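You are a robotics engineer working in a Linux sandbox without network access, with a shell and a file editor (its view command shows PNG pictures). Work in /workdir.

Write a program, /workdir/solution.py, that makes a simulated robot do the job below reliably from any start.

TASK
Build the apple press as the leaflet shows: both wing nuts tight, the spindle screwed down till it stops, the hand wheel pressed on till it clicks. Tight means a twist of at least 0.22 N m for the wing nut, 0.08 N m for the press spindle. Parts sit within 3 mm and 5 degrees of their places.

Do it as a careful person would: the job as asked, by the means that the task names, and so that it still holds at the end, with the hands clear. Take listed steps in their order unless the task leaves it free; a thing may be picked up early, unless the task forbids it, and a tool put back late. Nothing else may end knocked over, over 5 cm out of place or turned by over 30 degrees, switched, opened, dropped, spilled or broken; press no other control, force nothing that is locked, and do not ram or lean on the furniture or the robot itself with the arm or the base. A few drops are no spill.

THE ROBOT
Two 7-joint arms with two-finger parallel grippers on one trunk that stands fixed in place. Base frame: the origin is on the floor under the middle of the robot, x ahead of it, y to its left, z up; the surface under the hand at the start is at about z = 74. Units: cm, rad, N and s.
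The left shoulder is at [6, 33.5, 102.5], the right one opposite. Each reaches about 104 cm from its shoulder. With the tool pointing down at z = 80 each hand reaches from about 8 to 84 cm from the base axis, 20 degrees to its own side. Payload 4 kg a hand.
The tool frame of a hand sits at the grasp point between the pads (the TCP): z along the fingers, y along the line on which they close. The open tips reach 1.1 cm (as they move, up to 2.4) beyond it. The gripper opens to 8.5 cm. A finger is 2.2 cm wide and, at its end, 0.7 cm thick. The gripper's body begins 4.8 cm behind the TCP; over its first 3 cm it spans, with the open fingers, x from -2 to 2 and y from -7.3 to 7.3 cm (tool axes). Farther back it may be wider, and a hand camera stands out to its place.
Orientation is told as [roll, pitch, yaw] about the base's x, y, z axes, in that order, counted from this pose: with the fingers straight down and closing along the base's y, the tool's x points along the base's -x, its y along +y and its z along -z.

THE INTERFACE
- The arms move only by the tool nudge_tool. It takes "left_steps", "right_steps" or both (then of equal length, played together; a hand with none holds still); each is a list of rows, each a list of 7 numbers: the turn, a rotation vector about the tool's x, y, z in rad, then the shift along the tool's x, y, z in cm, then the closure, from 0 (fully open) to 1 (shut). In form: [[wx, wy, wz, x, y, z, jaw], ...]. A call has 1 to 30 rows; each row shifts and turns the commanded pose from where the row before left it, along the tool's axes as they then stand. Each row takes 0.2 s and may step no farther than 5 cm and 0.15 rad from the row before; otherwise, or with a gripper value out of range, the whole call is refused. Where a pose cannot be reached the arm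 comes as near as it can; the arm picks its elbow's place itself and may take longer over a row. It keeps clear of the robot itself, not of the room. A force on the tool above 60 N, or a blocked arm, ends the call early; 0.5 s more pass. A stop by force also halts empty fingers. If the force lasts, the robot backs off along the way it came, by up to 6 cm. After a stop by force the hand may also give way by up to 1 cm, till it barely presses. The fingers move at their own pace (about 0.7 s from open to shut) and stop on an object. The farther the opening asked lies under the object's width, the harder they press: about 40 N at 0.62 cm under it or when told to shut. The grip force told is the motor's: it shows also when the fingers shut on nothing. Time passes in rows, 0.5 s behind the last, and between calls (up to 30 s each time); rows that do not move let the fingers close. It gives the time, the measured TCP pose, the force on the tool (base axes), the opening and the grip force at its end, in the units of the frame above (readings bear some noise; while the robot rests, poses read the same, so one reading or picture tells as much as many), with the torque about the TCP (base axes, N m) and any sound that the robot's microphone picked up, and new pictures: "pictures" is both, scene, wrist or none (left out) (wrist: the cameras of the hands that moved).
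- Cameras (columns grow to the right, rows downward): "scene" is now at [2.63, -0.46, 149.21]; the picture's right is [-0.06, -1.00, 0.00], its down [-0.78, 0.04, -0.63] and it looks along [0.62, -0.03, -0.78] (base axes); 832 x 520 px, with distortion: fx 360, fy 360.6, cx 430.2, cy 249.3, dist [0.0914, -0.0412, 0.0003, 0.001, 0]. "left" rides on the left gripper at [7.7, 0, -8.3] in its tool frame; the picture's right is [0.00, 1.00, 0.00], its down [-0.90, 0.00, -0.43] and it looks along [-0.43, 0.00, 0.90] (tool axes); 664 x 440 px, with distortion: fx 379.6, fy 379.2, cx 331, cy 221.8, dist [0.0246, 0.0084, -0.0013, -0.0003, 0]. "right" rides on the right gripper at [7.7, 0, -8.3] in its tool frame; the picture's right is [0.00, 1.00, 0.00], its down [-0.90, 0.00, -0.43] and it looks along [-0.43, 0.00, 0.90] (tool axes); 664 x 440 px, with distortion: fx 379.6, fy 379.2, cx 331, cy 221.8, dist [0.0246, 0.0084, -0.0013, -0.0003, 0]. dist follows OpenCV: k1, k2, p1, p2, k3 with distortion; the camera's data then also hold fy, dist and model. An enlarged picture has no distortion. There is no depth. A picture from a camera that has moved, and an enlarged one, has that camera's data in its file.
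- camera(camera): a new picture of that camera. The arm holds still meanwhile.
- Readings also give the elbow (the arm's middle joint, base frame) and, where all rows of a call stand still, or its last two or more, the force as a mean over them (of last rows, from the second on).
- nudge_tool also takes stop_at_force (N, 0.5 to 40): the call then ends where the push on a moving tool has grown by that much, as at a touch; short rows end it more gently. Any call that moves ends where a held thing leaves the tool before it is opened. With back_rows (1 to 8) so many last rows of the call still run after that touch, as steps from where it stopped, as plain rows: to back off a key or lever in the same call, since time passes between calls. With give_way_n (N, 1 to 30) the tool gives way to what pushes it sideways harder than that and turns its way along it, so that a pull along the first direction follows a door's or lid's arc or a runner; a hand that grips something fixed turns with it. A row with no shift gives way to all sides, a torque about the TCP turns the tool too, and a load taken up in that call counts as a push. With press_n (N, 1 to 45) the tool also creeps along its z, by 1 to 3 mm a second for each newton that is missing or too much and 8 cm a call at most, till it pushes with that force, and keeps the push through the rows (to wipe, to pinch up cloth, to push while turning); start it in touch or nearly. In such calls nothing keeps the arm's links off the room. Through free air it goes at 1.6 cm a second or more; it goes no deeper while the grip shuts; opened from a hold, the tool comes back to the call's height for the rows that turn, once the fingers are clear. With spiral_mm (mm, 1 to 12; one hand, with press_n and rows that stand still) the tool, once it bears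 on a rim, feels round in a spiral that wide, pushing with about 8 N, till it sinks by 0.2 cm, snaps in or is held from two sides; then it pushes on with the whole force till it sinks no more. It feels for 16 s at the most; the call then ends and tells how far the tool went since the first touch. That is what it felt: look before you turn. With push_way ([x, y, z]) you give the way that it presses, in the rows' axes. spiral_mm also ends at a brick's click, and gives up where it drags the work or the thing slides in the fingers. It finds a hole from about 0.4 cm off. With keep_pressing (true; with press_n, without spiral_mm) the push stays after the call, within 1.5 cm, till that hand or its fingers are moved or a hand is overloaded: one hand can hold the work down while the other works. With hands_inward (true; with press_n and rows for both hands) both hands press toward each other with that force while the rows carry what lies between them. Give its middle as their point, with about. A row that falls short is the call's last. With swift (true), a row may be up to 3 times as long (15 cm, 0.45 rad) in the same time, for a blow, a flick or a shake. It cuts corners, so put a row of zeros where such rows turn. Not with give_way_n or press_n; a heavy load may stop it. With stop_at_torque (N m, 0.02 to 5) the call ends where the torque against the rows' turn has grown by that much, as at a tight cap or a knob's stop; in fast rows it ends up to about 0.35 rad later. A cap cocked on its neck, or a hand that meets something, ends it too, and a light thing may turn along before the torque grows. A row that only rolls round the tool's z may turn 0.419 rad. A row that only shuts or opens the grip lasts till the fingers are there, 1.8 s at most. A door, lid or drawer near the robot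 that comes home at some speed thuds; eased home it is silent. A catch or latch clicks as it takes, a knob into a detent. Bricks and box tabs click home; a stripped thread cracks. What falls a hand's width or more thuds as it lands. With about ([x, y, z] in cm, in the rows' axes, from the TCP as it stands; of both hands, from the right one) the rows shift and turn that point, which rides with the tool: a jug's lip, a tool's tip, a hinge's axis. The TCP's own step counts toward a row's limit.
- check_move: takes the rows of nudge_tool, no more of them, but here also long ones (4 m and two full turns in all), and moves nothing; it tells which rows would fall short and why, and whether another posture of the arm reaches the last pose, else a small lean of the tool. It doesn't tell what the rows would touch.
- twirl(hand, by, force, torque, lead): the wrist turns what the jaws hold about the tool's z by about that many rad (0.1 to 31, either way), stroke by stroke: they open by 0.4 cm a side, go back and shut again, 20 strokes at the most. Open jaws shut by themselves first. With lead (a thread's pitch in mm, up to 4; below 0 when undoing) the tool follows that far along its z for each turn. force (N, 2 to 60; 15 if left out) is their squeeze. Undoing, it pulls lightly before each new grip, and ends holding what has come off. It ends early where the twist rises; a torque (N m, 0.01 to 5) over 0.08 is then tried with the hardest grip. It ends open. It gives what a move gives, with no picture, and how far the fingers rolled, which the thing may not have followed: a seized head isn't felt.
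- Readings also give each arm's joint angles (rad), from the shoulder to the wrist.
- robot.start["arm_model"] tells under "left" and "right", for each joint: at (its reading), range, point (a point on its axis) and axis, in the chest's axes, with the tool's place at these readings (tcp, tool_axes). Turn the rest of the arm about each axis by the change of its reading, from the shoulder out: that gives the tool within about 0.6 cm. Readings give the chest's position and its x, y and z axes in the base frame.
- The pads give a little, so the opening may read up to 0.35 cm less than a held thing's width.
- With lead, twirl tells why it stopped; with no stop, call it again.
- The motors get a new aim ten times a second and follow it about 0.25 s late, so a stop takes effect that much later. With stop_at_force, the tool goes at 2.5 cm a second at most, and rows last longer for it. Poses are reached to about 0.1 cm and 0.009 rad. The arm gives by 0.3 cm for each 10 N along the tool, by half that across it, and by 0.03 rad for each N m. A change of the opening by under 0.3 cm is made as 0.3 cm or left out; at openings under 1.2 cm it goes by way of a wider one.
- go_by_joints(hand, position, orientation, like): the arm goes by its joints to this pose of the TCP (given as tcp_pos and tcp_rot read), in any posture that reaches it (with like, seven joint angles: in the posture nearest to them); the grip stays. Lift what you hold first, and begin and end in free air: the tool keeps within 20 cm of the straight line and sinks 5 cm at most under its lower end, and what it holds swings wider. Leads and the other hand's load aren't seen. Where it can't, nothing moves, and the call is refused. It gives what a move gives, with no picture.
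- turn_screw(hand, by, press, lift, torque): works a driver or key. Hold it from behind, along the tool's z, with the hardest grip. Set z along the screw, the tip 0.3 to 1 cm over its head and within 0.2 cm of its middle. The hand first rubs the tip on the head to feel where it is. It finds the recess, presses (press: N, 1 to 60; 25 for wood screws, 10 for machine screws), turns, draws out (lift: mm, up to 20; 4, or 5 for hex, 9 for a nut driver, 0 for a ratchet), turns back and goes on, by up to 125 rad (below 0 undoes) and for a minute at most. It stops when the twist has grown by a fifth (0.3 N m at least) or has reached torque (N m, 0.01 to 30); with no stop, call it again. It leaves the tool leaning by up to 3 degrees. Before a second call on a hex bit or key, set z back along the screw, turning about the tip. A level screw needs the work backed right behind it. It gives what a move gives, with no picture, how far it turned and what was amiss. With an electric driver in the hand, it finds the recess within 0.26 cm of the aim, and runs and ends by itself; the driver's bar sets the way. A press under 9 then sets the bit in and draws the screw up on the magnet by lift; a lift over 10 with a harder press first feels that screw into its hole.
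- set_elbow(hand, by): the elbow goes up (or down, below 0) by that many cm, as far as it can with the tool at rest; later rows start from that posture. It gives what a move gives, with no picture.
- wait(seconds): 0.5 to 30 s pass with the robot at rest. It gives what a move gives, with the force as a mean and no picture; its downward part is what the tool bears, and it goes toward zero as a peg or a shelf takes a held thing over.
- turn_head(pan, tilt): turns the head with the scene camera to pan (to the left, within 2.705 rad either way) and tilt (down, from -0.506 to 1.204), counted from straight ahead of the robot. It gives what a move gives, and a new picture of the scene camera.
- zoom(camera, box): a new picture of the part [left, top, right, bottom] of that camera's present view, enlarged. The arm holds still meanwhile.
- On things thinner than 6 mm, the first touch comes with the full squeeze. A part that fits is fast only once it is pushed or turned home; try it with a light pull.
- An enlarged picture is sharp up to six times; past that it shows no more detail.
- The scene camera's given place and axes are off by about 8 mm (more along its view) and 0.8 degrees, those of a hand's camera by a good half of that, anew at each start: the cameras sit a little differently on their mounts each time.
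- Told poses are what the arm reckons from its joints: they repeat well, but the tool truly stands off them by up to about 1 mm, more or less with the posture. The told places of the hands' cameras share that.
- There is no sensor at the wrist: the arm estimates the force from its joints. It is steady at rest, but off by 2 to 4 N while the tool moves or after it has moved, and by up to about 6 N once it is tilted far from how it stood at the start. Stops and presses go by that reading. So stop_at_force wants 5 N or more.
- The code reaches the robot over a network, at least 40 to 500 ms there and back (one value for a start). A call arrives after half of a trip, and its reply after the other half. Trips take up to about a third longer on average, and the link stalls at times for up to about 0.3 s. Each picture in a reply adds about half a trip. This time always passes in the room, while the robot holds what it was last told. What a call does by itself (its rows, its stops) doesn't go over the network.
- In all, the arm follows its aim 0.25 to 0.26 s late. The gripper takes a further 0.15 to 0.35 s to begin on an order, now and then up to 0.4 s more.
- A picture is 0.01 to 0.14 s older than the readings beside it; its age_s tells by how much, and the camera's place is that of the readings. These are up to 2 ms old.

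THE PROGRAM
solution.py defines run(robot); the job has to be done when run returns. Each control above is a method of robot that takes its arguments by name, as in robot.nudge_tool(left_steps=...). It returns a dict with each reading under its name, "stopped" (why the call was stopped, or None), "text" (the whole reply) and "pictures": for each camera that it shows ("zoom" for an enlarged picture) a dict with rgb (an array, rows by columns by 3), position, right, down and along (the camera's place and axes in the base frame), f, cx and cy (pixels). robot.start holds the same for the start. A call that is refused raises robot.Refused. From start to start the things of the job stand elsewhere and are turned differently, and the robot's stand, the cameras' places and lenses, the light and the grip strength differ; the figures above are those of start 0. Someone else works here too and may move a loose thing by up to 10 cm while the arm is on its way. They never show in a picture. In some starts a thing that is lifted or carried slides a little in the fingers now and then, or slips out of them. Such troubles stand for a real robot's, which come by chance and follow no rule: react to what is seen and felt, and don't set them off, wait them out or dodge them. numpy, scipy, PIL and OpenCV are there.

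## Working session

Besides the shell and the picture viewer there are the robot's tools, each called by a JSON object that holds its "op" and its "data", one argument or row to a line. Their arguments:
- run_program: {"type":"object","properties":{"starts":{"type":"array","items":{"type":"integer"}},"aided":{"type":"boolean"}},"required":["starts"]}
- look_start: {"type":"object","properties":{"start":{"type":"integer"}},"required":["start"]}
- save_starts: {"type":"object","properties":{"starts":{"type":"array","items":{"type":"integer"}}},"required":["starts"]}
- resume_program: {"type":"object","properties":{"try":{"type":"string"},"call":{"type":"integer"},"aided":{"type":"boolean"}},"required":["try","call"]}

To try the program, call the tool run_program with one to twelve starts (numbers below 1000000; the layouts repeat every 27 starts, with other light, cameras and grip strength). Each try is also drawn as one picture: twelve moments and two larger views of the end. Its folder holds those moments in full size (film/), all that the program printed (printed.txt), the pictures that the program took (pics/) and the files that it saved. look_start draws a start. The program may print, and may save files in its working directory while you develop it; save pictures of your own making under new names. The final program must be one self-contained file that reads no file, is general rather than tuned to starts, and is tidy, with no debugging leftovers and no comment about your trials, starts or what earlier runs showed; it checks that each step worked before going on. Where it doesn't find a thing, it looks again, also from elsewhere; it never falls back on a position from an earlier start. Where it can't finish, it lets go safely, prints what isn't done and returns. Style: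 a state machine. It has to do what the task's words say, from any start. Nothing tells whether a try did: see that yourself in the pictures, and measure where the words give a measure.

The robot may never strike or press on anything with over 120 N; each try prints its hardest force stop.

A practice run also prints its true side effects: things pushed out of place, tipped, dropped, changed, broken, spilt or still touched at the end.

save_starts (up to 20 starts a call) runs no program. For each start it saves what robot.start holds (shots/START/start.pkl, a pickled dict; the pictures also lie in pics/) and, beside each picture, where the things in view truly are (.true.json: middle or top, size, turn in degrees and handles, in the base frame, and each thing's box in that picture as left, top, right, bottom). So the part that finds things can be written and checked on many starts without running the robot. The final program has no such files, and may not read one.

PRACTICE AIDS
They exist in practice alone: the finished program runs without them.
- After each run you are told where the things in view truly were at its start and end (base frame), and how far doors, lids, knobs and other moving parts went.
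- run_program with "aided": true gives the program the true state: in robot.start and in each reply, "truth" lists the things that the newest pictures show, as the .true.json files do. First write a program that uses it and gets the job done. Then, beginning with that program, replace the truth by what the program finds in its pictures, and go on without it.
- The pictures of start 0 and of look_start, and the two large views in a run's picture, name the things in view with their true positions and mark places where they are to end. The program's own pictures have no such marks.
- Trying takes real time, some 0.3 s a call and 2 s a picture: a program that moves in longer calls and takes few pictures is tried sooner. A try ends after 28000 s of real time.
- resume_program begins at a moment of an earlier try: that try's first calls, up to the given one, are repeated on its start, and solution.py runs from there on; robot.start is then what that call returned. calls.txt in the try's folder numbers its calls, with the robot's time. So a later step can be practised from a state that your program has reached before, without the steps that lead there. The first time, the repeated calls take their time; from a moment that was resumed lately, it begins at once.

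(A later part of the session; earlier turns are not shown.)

View /workdir/tmp/a.png

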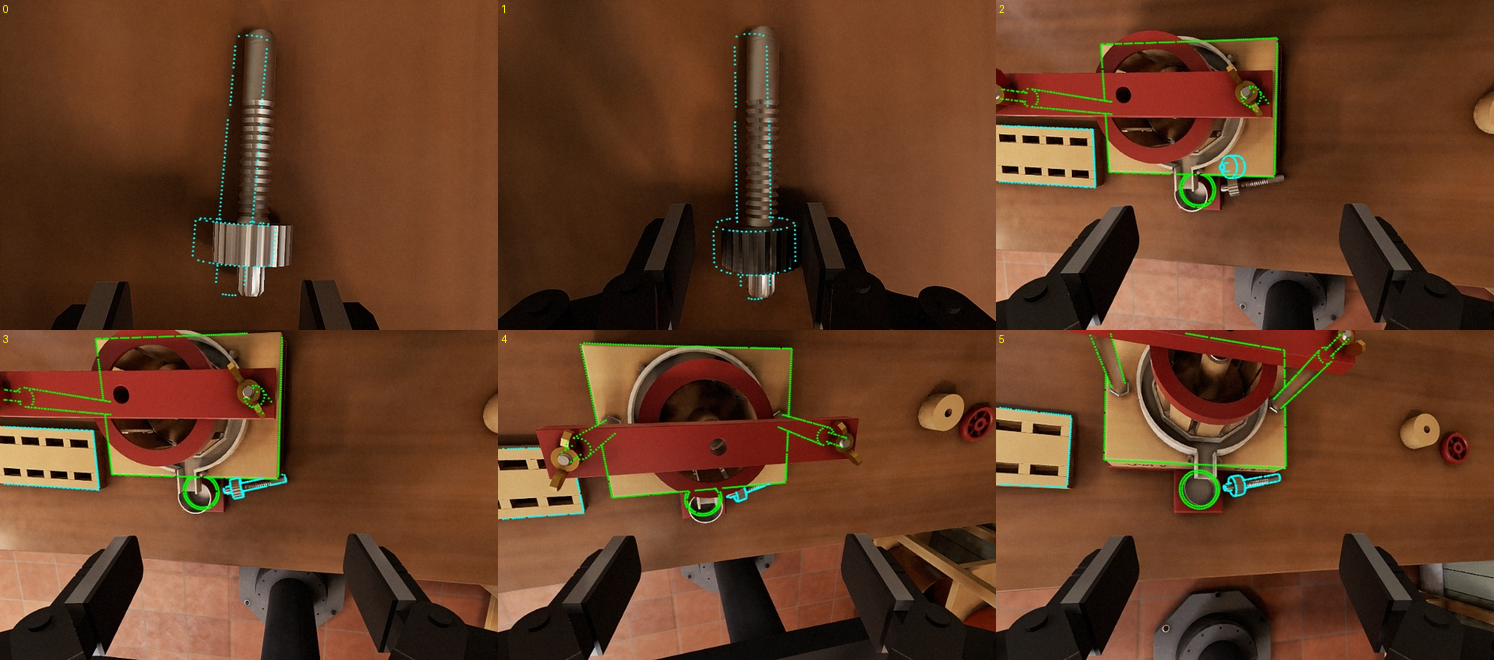

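```bash
cd /workdir && cat src/75_bench.py
```

```text
# ------------------------------------------------------------------------------ the bench

CRUISE = TABLE + 11.0
SURVEY_SPOTS = ((52, 48), (78, 48), (78, 13), (52, 13))
STAND_OFFS = ((9, 0), (6, 3), (3, 5), (14, 0), (6, 0), (3, 2), (3, 0))
LEVELS = (0.0, 2.2, DECK, DECK + GRATE)
SPANS = (0.4, 0.25, 0.15, 0.1)
Berth = namedtuple('Berth', 'pose carrier rise', defaults=[None, LIFT])


def spreads(shifts, turns, axes=np.eye(4)):
    """Freedoms along and about the given axes; those with no spread are left out."""
    directions = axes[:3, :3].T
    freedoms = np.r_[np.c_[directions, 0 * directions], np.c_[0 * directions, directions]] * np.c_[[*shifts, *turns]]
    return freedoms[np.r_[shifts, turns] > 0]


def pivoted(freedoms, pose, point):
    """The freedoms of a pose, with the turns made about a point in place of its origin."""
    return np.c_[freedoms[:, :3] + np.cross(freedoms[:, 3:], pose[:3, 3] - point), freedoms[:, 3:]]


class Bench:
    """What stands on the table, and the ways of the hands among it."""

    def __init__(self, robot):
        self.hands = [Hand(robot, side) for side in ('left', 'right')]
        self.things, self.hull, self.pose = [], None, np.eye(4)

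    def named(self, name):
        return [thing for thing in self.things if thing.name == name]

    def solids(self, but=None):
        return [solid for thing in self.things if not but or but not in (thing, thing.carrier)
                for solid in thing.solids()]

    def obstacles(self, but=None):
        return Obstacles(self.solids(but))

    # moving

    def clearance(self, hand, poses, ends, obstacles):
        """The least share that the poses have of the room they should have, which shrinks near the ends."""
        least, gap = 1.0, max(hand.gap, hand.opening)
        if hand.strain(poses).max() == np.inf:
            return -1.0
        for pose in poses:
            wanted = min(1.5, 0.1 + 0.2 * min(distance(pose, end) for end in ends))
            room = hand.room(pose, gap, obstacles, wanted)
            if hand.load:
                room = obstacles.room(apply(pose @ hand.in_hand, hand.load.shape.skin), 0.0, room)
            least = min(least, room / wanted)
            if least < 0:
                break
        return least

    def exits(self, hand, pose, sidesteps, ends, obstacles):
        """Ways from a pose up to where the hand can travel: their clearances, lengths and corners."""
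        found, firsts = [], [pose, backed(pose, 7), *[shift(step) @ pose for step in sidesteps]]
        for first, extra in itertools.product(firsts, (0, 5, 10, 16)):
            low = first[2, 3] - 3.0
            if hand.load:
                low = min(low, apply(first @ hand.in_hand, hand.load.shape.skin)[:, 2].min())
            rise = max(0.0, CRUISE - low) + extra
            corners = [pose] + [first] * (first is not pose) + [hand.raised(first, rise)] * bool(rise)
            poses = [step for a, b in zip(corners, corners[1:]) for step in line(a, b, 1.0)]
            clear = self.clearance(hand, poses, ends, obstacles) if poses else 1.0
            if clear > 0:
                found.append((clear, len(poses), corners))
        return found

    def route(self, hand, target):
        """Stretches of poses that lead clear of everything to the target, or None."""
        obstacles, ends = self.obstacles(hand.load), (hand.aim, target)
        if distance(*ends) < 12 and self.clearance(hand, line(*ends, 1.0), ends, obstacles) >= 0.7:
            return [line(*ends, 2.0)]
        best, stretches = 0.0, None
        for sidesteps in ([], [length * heading(angle) + 0.3 * Z for length in (2, 5) for angle in fan(8)]):
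            pairs = itertools.product(*[self.exits(hand, end, sidesteps, ends, obstacles) for end in ends])
            for (clear_up, _, up), (clear_down, _, down) in sorted(pairs, key=lambda pair: pair[0][1] + pair[1][1]):
                if min(clear_up, clear_down) <= best + 0.1 * bool(stretches):
                    continue
                across = hand.arc(up[-1], down[-1])
                halves = [blend(a, b, 0.5) for a, b in zip([up[-1], *across], across)]
                clear = min(clear_up, clear_down, self.clearance(hand, across + halves, ends, obstacles))
                if clear > best:
                    best, stretches = clear, [*[line(a, b, 2.0) for a, b in zip(up, up[1:])], across,
                                              *[line(a, b, 2.0) for a, b in zip(down[::-1], down[-2::-1])]]
            if best > 0.5:
                break
        return stretches

    def vantage(self, hand, tool):
        """A pose with room round it, from which the hand's camera sees what lies in the grasp at tool."""
        obstacles, poses = self.obstacles(), [lifted(backed(tool, back), up) for back, up in STAND_OFFS]
        return max((pose for pose in poses if hand.strain(pose)[0] < np.inf),
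                   key=lambda pose: hand.room(pose, hand.opening, obstacles, 0.8), default=backed(tool, BACK_OFF))

    def go(self, hand, target):
        stretches = self.route(hand, target)
        if stretches is None:
            raise Trouble(f'the {hand.side} hand has no free way')
        for poses in stretches:
            if not hand.follow(poses):
                raise Trouble(f'the {hand.side} hand was stopped on its way')

    def park(self, hand):
        """Takes a hand up and aside, where its arm can also get back into an easy posture."""
        try:
            if distance(hand.aim, hand.parking()) > 3:
                self.go(hand, hand.parking())
        except Trouble:
            hand.slide(hand.raised(hand.aim, max(TABLE + 38 - hand.aim[2, 3], 0)), 0.5, stop_at_force=15)
        if hand.pose[2, 3] < TABLE + 32:
            raise Trouble(f'the {hand.side} hand is stuck')
        if hand.drift() > 0.4 or distance(hand.aim, hand.parking()) > 3:
            hand.swing(hand.parking())

    def send(self, hand, target):
        """Moves one hand, once the other is out of its way."""
        self.park(self.hands[hand is self.hands[0]])
        if hand.drift() > 1.0:
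            self.park(hand)
        self.go(hand, target)

    # looking

    def overlook(self, hand, spots, target=None):
        """Pictures from as near above the spots as the hand can get, straight down or towards a target."""
        views = []
        hand.opening = FULL_GAP
        for spot in np.c_[spots, np.full(len(spots), TABLE)]:
            for back, up in itertools.product((0, 8, 16, 24), (42, 48)):
                eye = spot + up * Z - back * unit((spot - hand.shoulder) * (1, 1, 0))
                pose = hand.looking(eye, spot if target is None else target)
                if (hand.strain(pose)[0] < np.inf and hand.room(pose, FULL_GAP, self.obstacles()) >= 2
                        and self.route(hand, pose)):
                    self.send(hand, pose)
                    views.append(hand.view())
                    break
        return views

    def survey(self, stray):
        """Pictures of the whole table, from places that stray this far from the usual ones."""
        views = []
        for hand in self.hands:
            own = self.overlook(hand, [(x + stray, hand.sign * (y + stray)) for x, y in SURVEY_SPOTS])
            if own and hand.ground is None:
                hand.ground = np.median([view.ground for view in own], 0)
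            views += own
        if not views:
            raise Trouble('the table cannot be looked over')
        return views

    def vacant(self, pose, kind, but):
        return all(kind.shape.apart(pose, other.pose) > 1.2 for other in self.named(kind.name) if other is not but)

    def find(self, chart, kind, but=None):
        """The pose at which the chart best shows a thing of a kind on the table, clear of the known things."""
        sightings, obstacles = [(view, kind.shape) for view in chart.views], Obstacles(self.solids(but), 0.0)

        def possible(pose, slack):
            return obstacles.room(apply(pose, kind.shape.skin), 0.0) > -slack and self.vacant(pose, kind, but)

        found = [(score, pose) for score, pose in chart.search(kind.shape, kind.rests[0], 5)
                 if score > kind.score and possible(pose, 0.8)]
        best, least = None, 1.0
        for score, pose in found[:4]:
            match = fit(sightings, pose, spreads((0.3, 0.3, 0), (0, 0, 0.1)), SPANS, self.near(pose, but))
            merit = match.support + 0.7 * score / kind.score
            if merit > least and possible(match.pose, 0.25):
                best, least = match.pose, merit
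        return best

    def hunt(self, chart, thing, seats):
        """The berth of a part that may have fallen: in one of the seats, lying flat, or leaning on something."""
        kind, shape, rest, obstacles = thing.kind, thing.shape, thing.kind.rests[0], self.obstacles(thing)
        known = [other for other in self.things if other is not thing and not other.lost]
        clues = Clues(chart, shape, known, np.r_[thing.skin().mean(0)[:2], TABLE + 4])
        askew = clues.search()
        lying = [pose for level in LEVELS
                 for _, pose in chart.search(shape, Rest(lifted(rest.pose, level), rest.yaws), 3)]
        guesses = ([(seat, 0.015, 0.5) for seat in seats] + [(Berth(pose), 0.08, 0.0) for pose in askew]
                   + [(Berth(pose), 0.015, 0.2) for pose in lying + [levelled(kind, pose) for pose in askew]])
        sightings, fields = [(view, shape) for view in chart.views], clues.fields(0.05)
        best, least = None, 1.45
        for berth, tilt, favour in guesses:
            freedoms = spreads((0.2, 0.2, 0.05 + 3 * tilt), (tilt, tilt, 0.03 if berth.carrier else 0.1))
            match = fit(sightings, berth.pose, freedoms, SPANS, self.near(berth.pose, thing))
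            merit = (favour + match.support * min(1, match.count / 120) + clues.scores(match.pose[None], fields)[0]
                     - 0.3 * sum(shape.apart(match.pose, decoy) < 1.2 for decoy in thing.decoys))
            if (merit > least and match.support > 0.42 and self.vacant(match.pose, kind, thing)
                    and obstacles.room(apply(match.pose, shape.skin), 0.0) < 0.6):
                best, least = berth if berth.carrier else Berth(match.pose), merit
        return best

    def refind(self, chart, thing, seats):
        """Brings a lost thing up to date, if the chart shows it where it was or somewhere else."""
        turns = fan(4, pi) if thing.step and thing.name == 'nut' else (0.0,)
        match = self.best_match(chart.views, thing, spreads((0.3, 0.3, 0.05), (0, 0, 0.08)), turns)
        if match.support > 0.55 and match.count > 40 and (thing.step or not thing.kind.grips):
            pose = match.pose
        elif not thing.kind.grips:
            pose = self.find(chart, thing.kind, thing)
        else:
            berth = self.hunt(chart, thing, seats)
            pose = berth and berth.pose
            if thing.step and (thing.shape.apart(pose, thing.pose) < 1.5 if berth else match.support > 0.25):
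                pose = thing.pose
            elif berth:
                pose = thing.settle(*berth)
        if pose is not None:
            self.relocate(thing, pose @ inverse(thing.pose))
            thing.lost = False

    def near(self, pose, but):
        return [solid for other in self.things if other is not but and distance(other.pose, pose) < 30
                for solid in other.solids()]

    def match(self, views, thing, freedoms, pose=None):
        """How well, and where, the views show a thing near the pose that it is thought to have."""
        pose = thing.pose if pose is None else pose
        return locate([(view, thing.shape) for view in views], pose, freedoms, self.near(pose, thing))

    def best_match(self, views, thing, freedoms, turns):
        matches = [self.match(views, thing, freedoms, displace(thing.pose, np.r_[0, 0, 0, Z * by])) for by in turns]
        return max(matches, key=lambda match: match.support)

    def confirm(self, views, thing, freedoms, turns=(0.0,), margin=0.0):
        """The pose of a thing that the views have to show, turned by one of the turns."""
        match = self.best_match(views, thing, freedoms, turns)
        if match.support < thing.kind.support + margin:
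            raise Trouble(f'the {thing.name} is not seen where it should be', thing)
        thing.seen = True
        return match.pose

    def track(self, views, thing):
        """Shifts a thing, with what it stands in and with, to where the views show it. Tells whether they may."""
        for spread in (0.1, 0.25):
            match = self.match(views, thing, spreads((spread, spread, 0), (0, 0, 0)))
            if match.support > 0.5 and match.count > 200 * spread:
                self.relocate(thing.carrier or thing, match.pose @ inverse(thing.pose))
                return True
        return match.support > 0.25 or match.count < 60

    def relocate(self, carrier, change):
        """Notes that a thing has moved, with all that stands in it."""
        for thing in self.things:
            if carrier in (thing, thing.carrier):
                thing.pose = change @ thing.pose

    def open_ground(self, thing, rest):
        """The goal of all poses, tilted like rest, where a part would lie well clear of the others."""
        obstacles, places = Obstacles(self.solids(thing), floor=0.0), []
        rest = shift(-apply(rest, thing.shape.middle) * (1, 1, 0)) @ rest
        spots = [(x, y) for x in np.arange(44.0, 93, 4) for y in np.arange(-52.0, 53, 4)
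                 if cv2.pointPolygonTest(self.hull, (x, y), True) > 3]
        for spot in sorted(spots, key=lambda spot: hypot(spot[0] - 52, (abs(spot[1]) - 15) / 2)):
            poses = [flat(*spot, 0, yaw) @ rest for yaw in fan(12)]
            places += [pose for pose in poses if obstacles.room(apply(pose, thing.shape.skin), 0.0) >= 1.8]
            if len(places) > 240:
                break
        return Goal(self, np.reshape(places, (-1, 4, 4)), 1.5, 0.8)
```

```bash
cd /workdir && cat src/70_plans.py && cat tmp/t28.py | head -50 && cat dev/rv.py | head -40
```

```text
# ------------------------------------------------------------------------------- planning

Goal = namedtuple('Goal', 'anchor offsets rise entry mate final', defaults=[None, False])
Plan = namedtuple('Plan', 'cost thing twin hand grip goal offset')
LEAST_ROOM, GOOD_ROOM = 0.08, 0.5
BACK_OFF = 3.0
DETOUR, SHUN = 3.0, 1.5
STROKE = 1.6


def backed(tools, length):
    return tools @ shift(-Z * length)


class Holds:
    """What it costs to hold a part: a row for each hand and grip, a column for each pose.

    The way gives the poses that a hand passes, from those in which it holds the part.
    The costs begin as those of the arm's posture. Tight places are added where a plan needs to know.
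    """

    def __init__(self, rows, poses, obstacles, way):
        self.rows, self.obstacles = rows, obstacles
        self.ways = np.stack(way(poses @ np.array([grip.tool for _, grip in rows])[:, None]), 2)
        lean, slant = (np.arccos(np.clip(-(self.ways[:, :, 0] @ eye)[..., 2, 2], -1, 1)) for eye in (np.eye(4), CAMERA))
        self.costs = np.where(lean < 1.25, 0.4 * lean ** 2 + 1.5 * np.maximum(slant - 0.5, 0) ** 2, np.inf)
        for (hand, grip), costs, ways in zip(rows, self.costs, self.ways):
            upright = costs < np.inf
            if upright.any():
                costs[upright] += hand.strain(ways[upright]).reshape(upright.sum(), -1).max(1) + grip.cost / 2
        self.checked = np.zeros(self.costs.shape, bool)

    def holds(self, row, column):
        """Tells whether a cost is final. If it was not, it is so afterwards."""
        if self.checked[row, column]:
            return True
        (hand, grip), room = self.rows[row], GOOD_ROOM
        for tool, gap in itertools.product(self.ways[row, column], (grip.width + grip.spare, grip.width)):
            room = hand.room(tool, gap, self.obstacles, room) if room >= LEAST_ROOM else room
        self.costs[row, column] += 2 * (1 - room / GOOD_ROOM) ** 2 if room >= LEAST_ROOM else np.inf
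        self.checked[row, column] = True
        return False

    def best(self, row):
        """The least final cost of a row, and its column."""
        while self.costs[row].min() < np.inf and not self.holds(row, self.costs[row].argmin()):
            pass
        return self.costs[row].min(), self.costs[row].argmin()

    def cheapest(self):
        """The least final cost of all, with its row and column."""
        while True:
            row, column = np.unravel_index(self.costs.argmin(), self.costs.shape)
            if self.costs[row, column] == np.inf or self.holds(row, column):
                return self.costs[row, column], row, column

    def usable(self):
        return [row for row in range(len(self.rows)) if self.best(row)[0] < np.inf]


def options(hands, grips, rough=True):
    return [(hand, grip) for hand in hands for grip in grips if rough or not grip.rough]


def fetches(rows, poses, obstacles):
    return Holds(rows, poses, obstacles,
                 lambda held: [held, backed(held, 1.2), backed(held, BACK_OFF), lifted(held, LIFT)])


def takes(rows, thing, obstacles):
    """The costs of taking a part where it is; grips that have failed on it cost more."""
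    take = fetches(rows, thing.pose @ thing.twins(), obstacles)
    for costs, (hand, grip) in zip(take.costs, rows):
        costs += SHUN * sum(hand is other and angle(grip.tool, tool) < 0.15 for other, tool in thing.shunned)
    return take


def puts(rows, goal, obstacles):
    rows = [(hand, grip._replace(tool=lifted(grip.tool, grip.drop))) for hand, grip in rows]
    return Holds(rows, goal.anchor.pose @ goal.offsets, obstacles,
                 lambda held: [held, lifted(held, goal.rise), lifted(held, goal.rise / 2), backed(held, BACK_OFF)])


def make_plan(cost, thing, take, row, goal, column):
    return Plan(cost, thing, thing.twins()[take.best(row)[1]], *take.rows[row], goal, goal.offsets[column])


def plan_direct(rows, thing, goal, obstacles, limit=np.inf):
    """The best way to take a part straight to its goal, if there is one that costs less than limit."""
    if not rows or not len(goal.offsets):
        return None
    take, put = takes(rows, thing, obstacles), puts(rows, goal, obstacles)
    while True:
        totals = take.costs.min(1) + put.costs.min(1)
        row = totals.argmin()
        if totals[row] >= limit:
            return None
        if take.holds(row, take.costs[row].argmin()) and put.holds(row, put.costs[row].argmin()):
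            return make_plan(totals[row], thing, take, row, goal, put.costs[row].argmin())


def plan_detour(hands, thing, grips, stage, goal, now, later, limit=np.inf):
    """The best way to put a part down at one of the stage's places, from where it can later go to its goal."""
    if not grips or not len(stage.offsets):
        return None
    rough, fine = options(hands, grips), options(hands, thing.kind.grips, not goal.final)
    take, put = takes(rough, thing, now), puts(fine, goal, later)
    firsts, seconds = take.usable(), put.usable()
    if not firsts or not seconds:
        return None
    places = stage.anchor.pose @ stage.offsets
    twins = twins_at(thing.kind, places[0])
    leave = puts([rough[row] for row in firsts], stage, now)
    fetch = fetches([fine[row] for row in seconds], (places[:, None] @ twins).reshape(-1, 4, 4), later)
    while True:
        there = leave.costs + take.costs.min(1)[firsts, None]
        onward = (fetch.costs + put.costs.min(1)[seconds, None]).reshape(len(seconds), len(places), len(twins))
        totals = DETOUR + there.min(0) + onward.min((0, 2))
        place = totals.argmin()
        if totals[place] >= limit:
            return None
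        first, (second, twin) = there[:, place].argmin(), divmod(onward[:, place].argmin(), len(twins))
        if leave.holds(first, place) and fetch.holds(second, place * len(twins) + twin):
            return make_plan(totals[place], thing, take, firsts[first], stage, place)


def plan_pointing(hands, point, gap, hover):
    """The hand that leans least with its finger tips at a point, and its pose hovering above that."""
    for lean, hand in itertools.product(np.radians(range(35)), hands):
        out = unit((point - hand.shoulder) * (1, 1, 0))
        pose = shift(point + Z * hover) @ turn(np.cross(out, Z) * lean) @ turn(Z * (atan2(out[1], out[0]) + pi)) @ DOWN
        pose = backed(pose, tip(gap))
        if np.linalg.norm(hand.wrist(pose) - hand.shoulder) < hand.LONGEST - 0.8:
            return hand, pose
    raise Trouble('the press is out of reach')


def plan_strokes(hands, spindle, obstacles):
    """The hand that best turns the spindle by its knurl, and the tool's pose at the middle of a stroke."""
    def way(held):
        return [turn(Z * STROKE * share, spindle.pose[:3, 3]) @ held for share in (0, -0.5, 0.5, -0.25, 0.25)]

    rows = options(hands, pinches(KNURL_MIDDLE, X, 0.9, KNURL_WIDTH, 1.0))
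    holds = Holds(rows, spindle.pose @ spins(24), obstacles, lambda held: [*way(held), backed(held, BACK_OFF)])
    cost, row, column = holds.cheapest()
    if cost == np.inf:
        raise Trouble('the spindle is out of reach')
    return rows[row][0], holds.ways[row, column, 0]
"""a part in a random rest at a random free place, when its turn has come"""
import sys; sys.path.insert(0,'/workdir/dev')
from offline import *
rng=np.random.default_rng(int(sys.argv[1]))
for a in sys.argv[2:]:
  name,ri,n=a.split(':'); kind=KINDS[name]
  for it in range(int(n)):
    s=rng.choice(STARTS); j=setup(s); b=j.bench; base=b.named('base')[0]; t=time.time()
    k=[i for i,q in enumerate(STEPS) if q.part==name][-1]
    for q in STEPS[:k]:
        th=j.loose(q.part)[0]; th.pose=base.pose@q.offset; th.step=q; th.done=True; th.carrier=base
        if q.part=='nut': th.pose=lifted(th.pose,-0.8)
    for th in b.things: th.reachable=True
    th=j.loose(name)[0]; O=Obstacles(b.solids(th),0); near=rng.random()<0.6
    while True:
        P=flat(*(base.pose[:2,3]+(rng.uniform(-22,15),rng.uniform(-35,35))),0,rng.uniform(0,7))@kind.rests[int(ri)].pose; r=O.room(apply(P,kind.shape.skin),0.0)
        if r>0 and (r<0.6 or not near): break
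    th.settle(P,None,LIFT); out=[]; play(j,out,lambda j:th.done)
    print(name,ri,(P[:2,3]-base.pose[:2,3]).round().astype(int),'r%.1f'%r,' '.join(o[2:] if o[:2]==name[:2] else o for o in out),'%.0fs'%(time.time()-t),flush=True)
"""Views of a run: R=Run('011_start10'); R.view(n); R.job(n)"""
from sv import *
import sol,os,types
from PIL import Image
_h=open('/workdir/dev/hook.py').read(); _G=sol.__dict__; _ty=types
exec(_h[_h.index('def _thaw'):_h.index('_vinit=')])
Hand.clicked=False; Job.stalls=0; Thing.lost=False; Thing.decoys=[]; Thing.step=None
class Run:
    def __init__(s,name):
        s.d=glob.glob(f'/workdir/runs/{name}*')[0]; s.start,s.rec=pickle.load(open(s.d+'/rec.pkl','rb'))
        s.snaps=sorted(glob.glob(s.d+'/dbg/*.snap'),key=lambda f:(int(os.path.basename(f)[:4]),os.path.getmtime(f))); s.n0=int(open(s.d+'/log.txt').readline()[1:].split()[0]) if 'resume' in open(s.d+'/log.txt').readline() else 0
        fs=sorted(glob.glob(s.d+'/pics/*.png'),key=lambda f:int(os.path.basename(f).split('_')[0])); ns=[s.n0+1+i for i,c in enumerate(s.rec) if c[0] in('zoom','camera')]
        s.pics=dict(zip(ns[::-1],fs[::-1]))
    def job(s,n,name=''):
        f=(s.snaps[:1]+[f for f in s.snaps if int(os.path.basename(f)[:4])<=n and name in os.path.basename(f)])[-1]; top,memo,_,_=pickle.load(open(f,'rb')); return _thaw(top,memo,{},None)
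    def call(s,n): return s.rec[n-1-s.n0]
    def hand(s,n,side=None):
        name,k,r=s.call(n); side=side or k.get('camera') or k.get('hand') or ('left' if 'left_steps' in k else 'right')
        while side+'_tcp_rot' not in r: n-=1; r=s.call(n)[2] if n>s.n0 else s.start
        j=s.job(max(n,36)); h=j.bench.hands[side=='right']; h.load=None; h.read(r); return h
    def view(s,n):
        name,k,r=s.call(n); p=dict(list(r['pictures'].values())[0]); h=s.hand(n)
        p['rgb']=np.array(Image.open(s.pics[n]).convert('RGB'))
        v=View(p,h.correction,h.solids(),h.ground); v.rgb=p['rgb']; v.hand=h; return v
def show(ims,cols=2,scale=1.0): print('shown'); montage(ims,'/workdir/tmp/a.png',cols,None,scale)
def states(R,name,kind=None):
    for f in R.snaps:
        if '_'+name in f:
            n=int(os.path.basename(f)[:4]); j=R.job(n,name)
            if j.plan and (kind is None or j.plan.thing.name in kind): yield n,j
def centre(th,T): return apply(T,(th.shape.skin.min(0)+th.shape.skin.max(0))/2)
def truth(R,n,c):
    t=R.call(n)[2].get('truth'); return t and min(t,key=lambda q:np.linalg.norm(q['centre']-c))
```

```bash
cd /workdir && cat src/50_hand.py src/20_shapes.py
```

```text
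class Hand(Limb):
    """One arm of the robot: its readings, its moves and its camera."""

    def __init__(self, robot, side):
        super().__init__(side, robot.start)
        self.robot, self.side = robot, side
        self.correction, self.mount, self.ground = np.eye(4), CAMERA, None
        self.opening, self.clicked = FULL_GAP, False
        self.load, self.in_hand, self.held_gap = None, np.eye(4), 0.0
        self.read(robot.start)
        self.aim, self.settled = self.pose, 1

    def read(self, reply):
        def value(name):
            return np.array(reply[f'{self.side}_{name}'], float)

        self.pose = frame(Rotation.from_euler('xyz', value('tcp_rot')).as_matrix(), value('tcp_pos')) @ DOWN
        self.gap, self.torque, self.joints = float(value('finger_gap')), value('torque'), value('joint angles')
        self.clicked = self.clicked or any(sound in reply['text'] for sound in ('snap', 'click'))
        if self.load:
            self.load.pose = self.pose @ self.in_hand

    def rows(self, poses):
        """The steps through the poses. The robot rounds them, so each makes up for the one before."""
        rows, reached = [], self.aim
        for pose in poses:
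            step = inverse(reached) @ pose
            turned, shifted = turn_between(np.eye(4), step).round(4), step[:3, 3].round(2)
            rows.append([*turned.tolist(), *shifted.tolist(), 1 - self.opening / FULL_GAP])
            reached = reached @ shift(shifted) @ turn(turned)
        return rows

    def follow(self, poses, **options):
        """Moves through the poses, one to a row. Tells whether it got to the end."""
        for end in range((len(poses) - 1) % 30 + 1, len(poses) + 1, 30):
            part = poses[max(end - 30, 0):end]
            reply = self.robot.nudge_tool(**{f'{self.side}_steps': self.rows(part)}, **options)
            self.read(reply)
            lost = bool(reply['stopped']) or distance(self.pose, part[-1]) > 1.2 or angle(self.pose, part[-1]) > 0.08
            self.settled = 1 if lost or 'press_n' in options else min(self.settled + 1, 4)
            self.aim = blend(part[-1], self.pose, 0 if options and self.settled > 1 else 1 / self.settled)
            if lost:
                return False
        return True

    def slide(self, pose, step=2.0, **options):
        return self.follow(line(self.aim, pose, step, min(0.12, step / 10)), **options)

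    def roll(self, by, step, **options):
        """Turns about the tool's z; forward is the way that tightens."""
        count = max(1, ceil(abs(by) / step))
        return self.follow([self.aim @ turn(Z * by * k / count) for k in range(1, count + 1)], **options)

    def wound(self):
        """How far the last joint is turned forward from its middle."""
        return self.sign * self.joints[6]

    def twist(self):
        """The torque against tightening, read at rest."""
        self.follow([self.aim] * 2)
        return self.torque[2]

    def drift(self):
        """How far the joints have strayed from the easiest posture for the hand's pose."""
        return np.abs(self.joints - self.postures(self.pose)[0][0]).max()

    def swing(self, pose):
        """Goes by the joints, to end in an easy posture."""
        joints = self.postures(pose)[0][0]
        orientation = Rotation.from_matrix((pose @ DOWN)[:3, :3]).as_euler('xyz')
        try:
            self.read(self.robot.go_by_joints(hand=self.side, position=pose[:3, 3].tolist(),
                                              orientation=orientation.tolist(), like=joints.tolist()))
        except self.robot.Refused:
            return False
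        self.aim, self.settled = self.pose, 1
        return distance(self.pose, pose) < 1.0

    def open_to(self, gap):
        self.opening = float(np.clip(gap, 0, FULL_GAP))
        self.follow([self.aim] * 2)

    def holds(self):
        """Tells whether the load is still between the fingers."""
        return bool(self.load) and self.gap > min(self.held_gap - 0.2, self.opening + 0.3)

    def solids(self):
        fingers, links = hand_solids(round(min(max(self.gap - 0.3, 0), FULL_GAP), 1))
        return [solid.moved(self.pose) for solid in fingers + links]

    def photograph(self, points=None):
        """A picture of the hand's camera, enlarged so that it just holds the points, if there are any."""
        if points is not None:
            local = apply(inverse(self.pose @ self.mount), points)
            pixels = np.clip(PICTURE / 2 + 380 * local[:, :2] / np.maximum(local[:, 2:], 1), 0, PICTURE)
            half = PICTURE / 2 * max(1 / 6, ((np.ptp(pixels, axis=0) + 8) / PICTURE).max())
            if half[0] < 0.42 * PICTURE[0]:
                middle = np.clip((pixels.min(0) + pixels.max(0)) / 2, half, PICTURE - half)
                window = np.rint([*(middle - half), *(middle + half)]).astype(int).tolist()
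                return self.robot.zoom(camera=self.side, box=window)['pictures']['zoom']
        return self.robot.camera(camera=self.side)['pictures'][self.side]

    def view(self, points=None):
        return View(self.photograph(points), self.correction, self.solids(), self.ground)

    def calibrate(self):
        """Finds how the camera really sits on the hand, from the fingers at three openings."""
        self.mount, sightings = CAMERA, []
        for gap, strips in reversed(STRIPS.items()):
            self.open_to(gap)
            corners = list(itertools.product((-0.4, 2.8), (-gap / 2 - 2, gap / 2 + 2), (tip(gap) - 4, tip(gap) + 1)))
            sightings.append((View(self.photograph(apply(self.pose, corners)), np.eye(4)), strips))
        self.correction, support = calibrate_camera(sightings, self.pose)
        self.mount = inverse(self.pose) @ sightings[0][0].pose @ self.correction
        return support > 0.45

    def looking(self, eye, target, roll=0.0):
        """The pose that puts the camera at eye, looking at target, on the hand's far side but for roll."""
        along = unit(np.subtract(target, eye))
        right = unit(np.cross(along, heading(roll) + Z * 0.01))
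        return frame(np.c_[right, np.cross(along, right), along], eye) @ inverse(self.mount)

    def parking(self, ahead=62.0):
        spot = np.array([ahead, self.sign * 52, TABLE])
        return self.looking(spot + 48 * Z, spot, self.sign * 0.3)


# ------------------------------------------------------------------------------ the shapes

class Shape:
    """Solids that take up room, and the edges, round walls and coloured spots that show."""

    def __init__(self, solids, edges=(), barrels=(), marks=()):
        self.solids, self.barrels = list(solids), list(barrels)
        self.edges = np.vstack([np.zeros((0, 6)), *edges])
        self.marks = [(tint, weight, np.asarray(points)[:, :3]) for tint, weight, points in marks]
        self.tint = marks[0][0] if marks else None
        self.skin = np.vstack([np.zeros((0, 3))] + [solid.surface(0.8) for solid in solids])
        self.middle = self.skin.mean(0) if solids else np.zeros(3)

    def placed(self, pose):
        return [solid.moved(pose) for solid in self.solids]

    def apart(self, pose, other):
        return float(np.linalg.norm(apply(pose - other, self.middle)))

    def outline(self, eye):
        return np.vstack([self.edges] + [flanks(barrel, eye) for barrel in self.barrels])


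def patch(xs, ys, z, spacing):
    return np.array([(x, y, z) for x in np.arange(xs[0], xs[1] + 0.01, spacing)
                     for y in np.arange(ys[0], ys[1] + 0.01, spacing)])


def mirrored(points):
    return [(side * x, y, z) for side in (-1, 1) for x, y, z in points]


DECK, SHOULDER, LEAD_IN, STUD_TOP = 5.6, 18.35, 21.15, 21.75
POSTS = ((0.0, -10.1), (0.0, 10.1))
PINS = ((-8.35, -1.75), (-8.35, 1.75), (6.0, -6.0), (6.0, 6.0))
SEAT = (-11.68, 0.0, 1.2)
SLOT_RADIUS, SLOT_FLOOR, GRATE = 5.23, 0.4, 2.0
STAVE_LENGTH, STAVE_FOOT = 9.0, 0.6
POCKETS = [flat(x, y, STAVE_FOOT) for x in (-2.5, 2.5) for y in (-8, -4, 0, 4, 8)]
BEAM_THICKNESS, PLATE_TOP = 2.0, 8.7
NECK, COLLAR, PEG = 6.49, 7.91, 9.11
ENTERED, SCREWED, WHEEL_TRAVEL = 17.6, 16.52, 0.4
KNURL, BOSS, HUB = 1.45, 0.75, 1.4
NUT_PITCH, SPINDLE_PITCH = 0.125, 0.175

BASE = Shape(
    [box((-8.8, 8.3), (-11.6, 11.6), (0, DECK - 0.17)), box((-9.2, 8.7), (-12, 12), (0, 0.7)),
     box((-15.1, -8.8), (-3.5, 3.5), (0, SEAT[2])), tube(2.74, (0, 1.65), 2.41, SEAT[:2]),
     *[tube(0.8, (DECK, SHOULDER), at=at) for at in POSTS], *[tube(1.1, (DECK, DECK + 0.5), at=at) for at in POSTS],
     *[tube(0.4, (SHOULDER, STUD_TOP), at=at) for at in POSTS], *[tube(0.36, (DECK, 6.8), at=at) for at in PINS]],
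    [oblong((-8.8, 8.3), (-11.6, 11.6), DECK - 0.2), *[ring(0.8, SHOULDER, at) for at in POSTS],
     ring(2.74, 1.65, SEAT[:2]), ring(2.41, 1.65, SEAT[:2])],
    [*[Barrel(0.8, (6.2, 18.2), at) for at in POSTS], *[Barrel(0.39, (18.6, 21.5), at) for at in POSTS]],
    [('wood', 1.0, patch((-8, 7.5), (-11, 11), DECK, 2.2)), ('red', 0.5, patch((-14.5, -9.5), (-3, 3), 1, 1.5)),
     ('wood', -0.5, oblong((-10, 9.5), (-12.8, 12.8), DECK, 2))])

RACK = Shape(
    [box((-4.5, 4.5), (-10.4, 10.4), (0, 2.2))], [oblong((-4.48, 4.48), (-10.4, 10.4), 2.2)], [],
    [('wood', 1.0, oblong((-4, 4), (-10, 10), 2.2, 1)), ('wood', -1.0, oblong((-5.3, 5.3), (-11.2, 11.2), 2.2, 1))])

STAND = Shape(
    [tube(2.8, (0, 3.0))], [ring(2.8, 3.0), ring(0.67, 3.0)], [],
    [('wood', 1.0, ring(1.8, 3.0)), ('wood', -0.5, ring(0.2, 3.0)), ('wood', -0.5, ring(3.8, 3.0))])

CARD = turn(Y * radians(32))
LEAFLET = Shape(
    [box((0, 0.6), (-21.2, 21.2), (0.3, 31.1)).moved(shift(X * x) @ turn(Z * yaw) @ CARD)
     for x, yaw in ((0, 0), (33, pi))],
    [moved(chain([(0, -21.2, 12), (0, -21.2, 0.2), (0, 21.2, 0.2), (0, 21.2, 12)], 0.5), CARD)], [],
    [('pale', 1.0, apply(CARD, [(0, y, z) for y in range(-20, 21, 2) for z in (1.2, 2.4, 9.4)])),
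     ('pale', -1.0, patch((-1.5, -1.5), (-20, 20), 0, 2)),
     ('pale', -0.3, apply(CARD, [(0, y, z) for y in (-22.5, 22.5) for z in (1.2, 2.4, 4.7)]))])

CUP = Shape(
    [tube(2.38, (2.7, 3.6), 2.2), tube(2.26, (1.4, 2.7), 2.1), tube(2.12, (0, 1.4))],
    [ring(2.4, 3.6), ring(2.25, 3.6), ring(2.09, 0)], [Barrel(2.1, (0.1, 3.5), flare=0.29)],
    [('pale', 0.5, np.vstack([ring(1.6, 2.5), ring(2.3, 3.6)])), ('pale', -0.5, ring(3.2, 3.6)),
     ('wood', -1.0, ring(1.6, 3.6)), ('red', -1.0, ring(2.3, 3.6))])

PAN_SECTOR = np.vstack([*[stroke((r, -w, GRATE), (r, w, GRATE), 0.3) for r, w in ((6.08, 1.8), (4.58, 1.2))],
                        stroke((5.88, -1.1, GRATE), (5.88, 1.1, GRATE), 0.4)])
PAN = Shape(
    [tube(8.0, (0, 2.6), 7.65), tube(8.0, (0, 0.5)), tube(6.2, (0, GRATE)), box((7.9, 10.8), (-1.3, 1.3), (0, 2.0))],
    [ring(8.01, 2.6, spacing=0.35, gap=0.2), ring(7.66, 2.6, spacing=0.35, gap=0.2), around(PAN_SECTOR, 10),
     *[stroke((8.3, y, 2.0), (10.7, y, 2.0), 0.15) for y in (-1.3, 1.3)]], [],
    [('pale', 1.0, np.vstack([ring(3.0, GRATE, spacing=1), ring(7.4, 2.6, spacing=2)])),
     ('pale', 0.5, patch((8.6, 10.4), (-0.8, 0.8), 1.5, 0.8)), ('pale', -1.0, ring(8.8, 2.6, spacing=1, gap=0.3))])

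STAVE = Shape(
    [box((-0.45, 0.45), (-1.3, 1.3), (0.2, 8.8)), box((-0.3, 0.3), (-1.15, 1.15), (0, STAVE_LENGTH))],
    [*[oblong((-0.3, 0.3), (-1.15, 1.15), z, 0.1) for z in (0, STAVE_LENGTH)],
     *[oblong((-0.45, 0.45), (-1.3, 1.3), z, 0.1) for z in (0.2, 8.8)],
     *[stroke((x, y, 0.3), (x, y, 8.7), 0.2) for x in (-0.45, 0.45) for y in (-1.3, 1.3)]], [],
    [('wood', 1.0, [(0.45, y, z + 0.5) for y in (-0.9, 0.9) for z in range(9)])])

HOOP = Shape(
    [tube(6.25, (0, 1.8), 5.9), tube(6.25, (1.4, 1.8), 4.65)], [ring(6.25, 1.8), ring(4.65, 1.8)], [],
    [('red', 1.0, ring(5.45, 1.8, spacing=1)), ('red', -0.5, ring(3.5, 1.8, spacing=1)),
     ('red', -0.5, ring(7.2, 1.8, spacing=1))])

PLATE = Shape(
    [tube(4.44, (0, 1.07)), tube(1.39, (1.07, 8.5)), tube(1.04, (8.5, PLATE_TOP))],
    [ring(4.44, 1.05), ring(1.36, 8.52), ring(1.04, PLATE_TOP, spacing=0.12)], [Barrel(1.39, (2.4, 8.2))],
    [('wood', 1.0, ring(3.4, 1.2, spacing=1)), ('wood', -1.0, ring(5.3, 1.2, spacing=1))])

BEAM = Shape(
    [box((-1.7, 1.7), (-11.8, 11.8), (0, BEAM_THICKNESS))],
    [*[np.vstack([oblong((-1.7, 1.7), (-11.8, 11.8), z), ring(0.65, z), *[ring(0.465, z, at) for at in POSTS]])
       for z in (0, BEAM_THICKNESS)],
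     *[stroke((x, y, 0), (x, y, BEAM_THICKNESS), 0.15) for x in (-1.7, 1.7) for y in (-11.8, 11.8)]], [],
    [('red', 1.0, patch((-1.1, 1.1), (-11, 11), BEAM_THICKNESS, 2.2)),
     ('red', -1.0, oblong((-2.8, 2.8), (-12.8, 12.8), BEAM_THICKNESS, 1.5))])

WING = ((0.75, 0.2), (1.2, 0.4), (2.0, 1.3), (2.0, 1.9), (1.6, 2.2), (1.1, 2.0), (0.72, 1.1))
NUT = Shape(
    [tube(BOSS, (0, 1.1), 0.43),
     *both_sides([box((1.1, 1.98), (-0.2, 0.2), (1.3, 2.0)), box((0.7, 1.3), (-0.2, 0.2), (0.5, 1.3))])],
    [around(np.vstack([chain([(x, y, z) for x, z in WING], 0.1) for y in (-0.2, 0.2)]), 2),
     around(np.vstack([stroke((x, -0.16, z), (x, 0.16, z), 0.08) for x, z in WING[3:6]]), 2),
     ring(0.8, 0, spacing=0.15), ring(0.8, 1.1, spacing=0.08), ring(0.43, 1.1, spacing=0.08)], [],
    [('brass', 1.0, mirrored([(0.3, 0, 0.55), (1.15, 0, 1.0), (1.5, 0, 1.5), (1.5, 0, 1.85)])),
     ('brass', -1.0, mirrored([(0.2, 0, 1.9), (1.8, 0, 0.2), (2.6, 0, 1.6), (0.4, 0, -0.6)]))])

SPINDLE = Shape(
    [tube(0.57, (0, NECK)), tube(KNURL - 0.04, (NECK, COLLAR)), tube(0.48, (COLLAR, PEG))],
    [ring(KNURL - 0.04, NECK, spacing=0.15), ring(KNURL - 0.04, COLLAR, spacing=0.15), ring(0.38, PEG), ring(0.56, 0)],
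    [Barrel(0.56, (0.2, 2.4)), Barrel(0.6, (2.8, NECK)), Barrel(KNURL, (NECK, COLLAR)),
     Barrel(0.52, (COLLAR, PEG - 0.3))],
    [('pale', 1.0, [(0, 0, z) for z in np.arange(0.5, PEG, 0.5)] + [(x, 0, 7.1) for x in (-0.9, -0.5, 0.5, 0.9)] * 2),
     ('pale', -1.0, mirrored([(1.3, 0, z) for z in (0.5, 2, 3.5, 5, 8.7)]) + [(0, 0, -0.7), (0, 0, PEG + 0.7)])])

WHEEL = Shape(
    [tube(2.85, (0, 1.4), 2.15), tube(1.1, (0, 1.4), 0.52)],
    [ring(2.85, 0.9), ring(2.2, 1.3), ring(1.1, 1.4), ring(0.52, 1.4)], [],
    [('red', 1.0, np.vstack([ring(2.5, 1.4), ring(0.85, 1.4)])), ('red', -1.0, ring(3.7, 1.4))])
```

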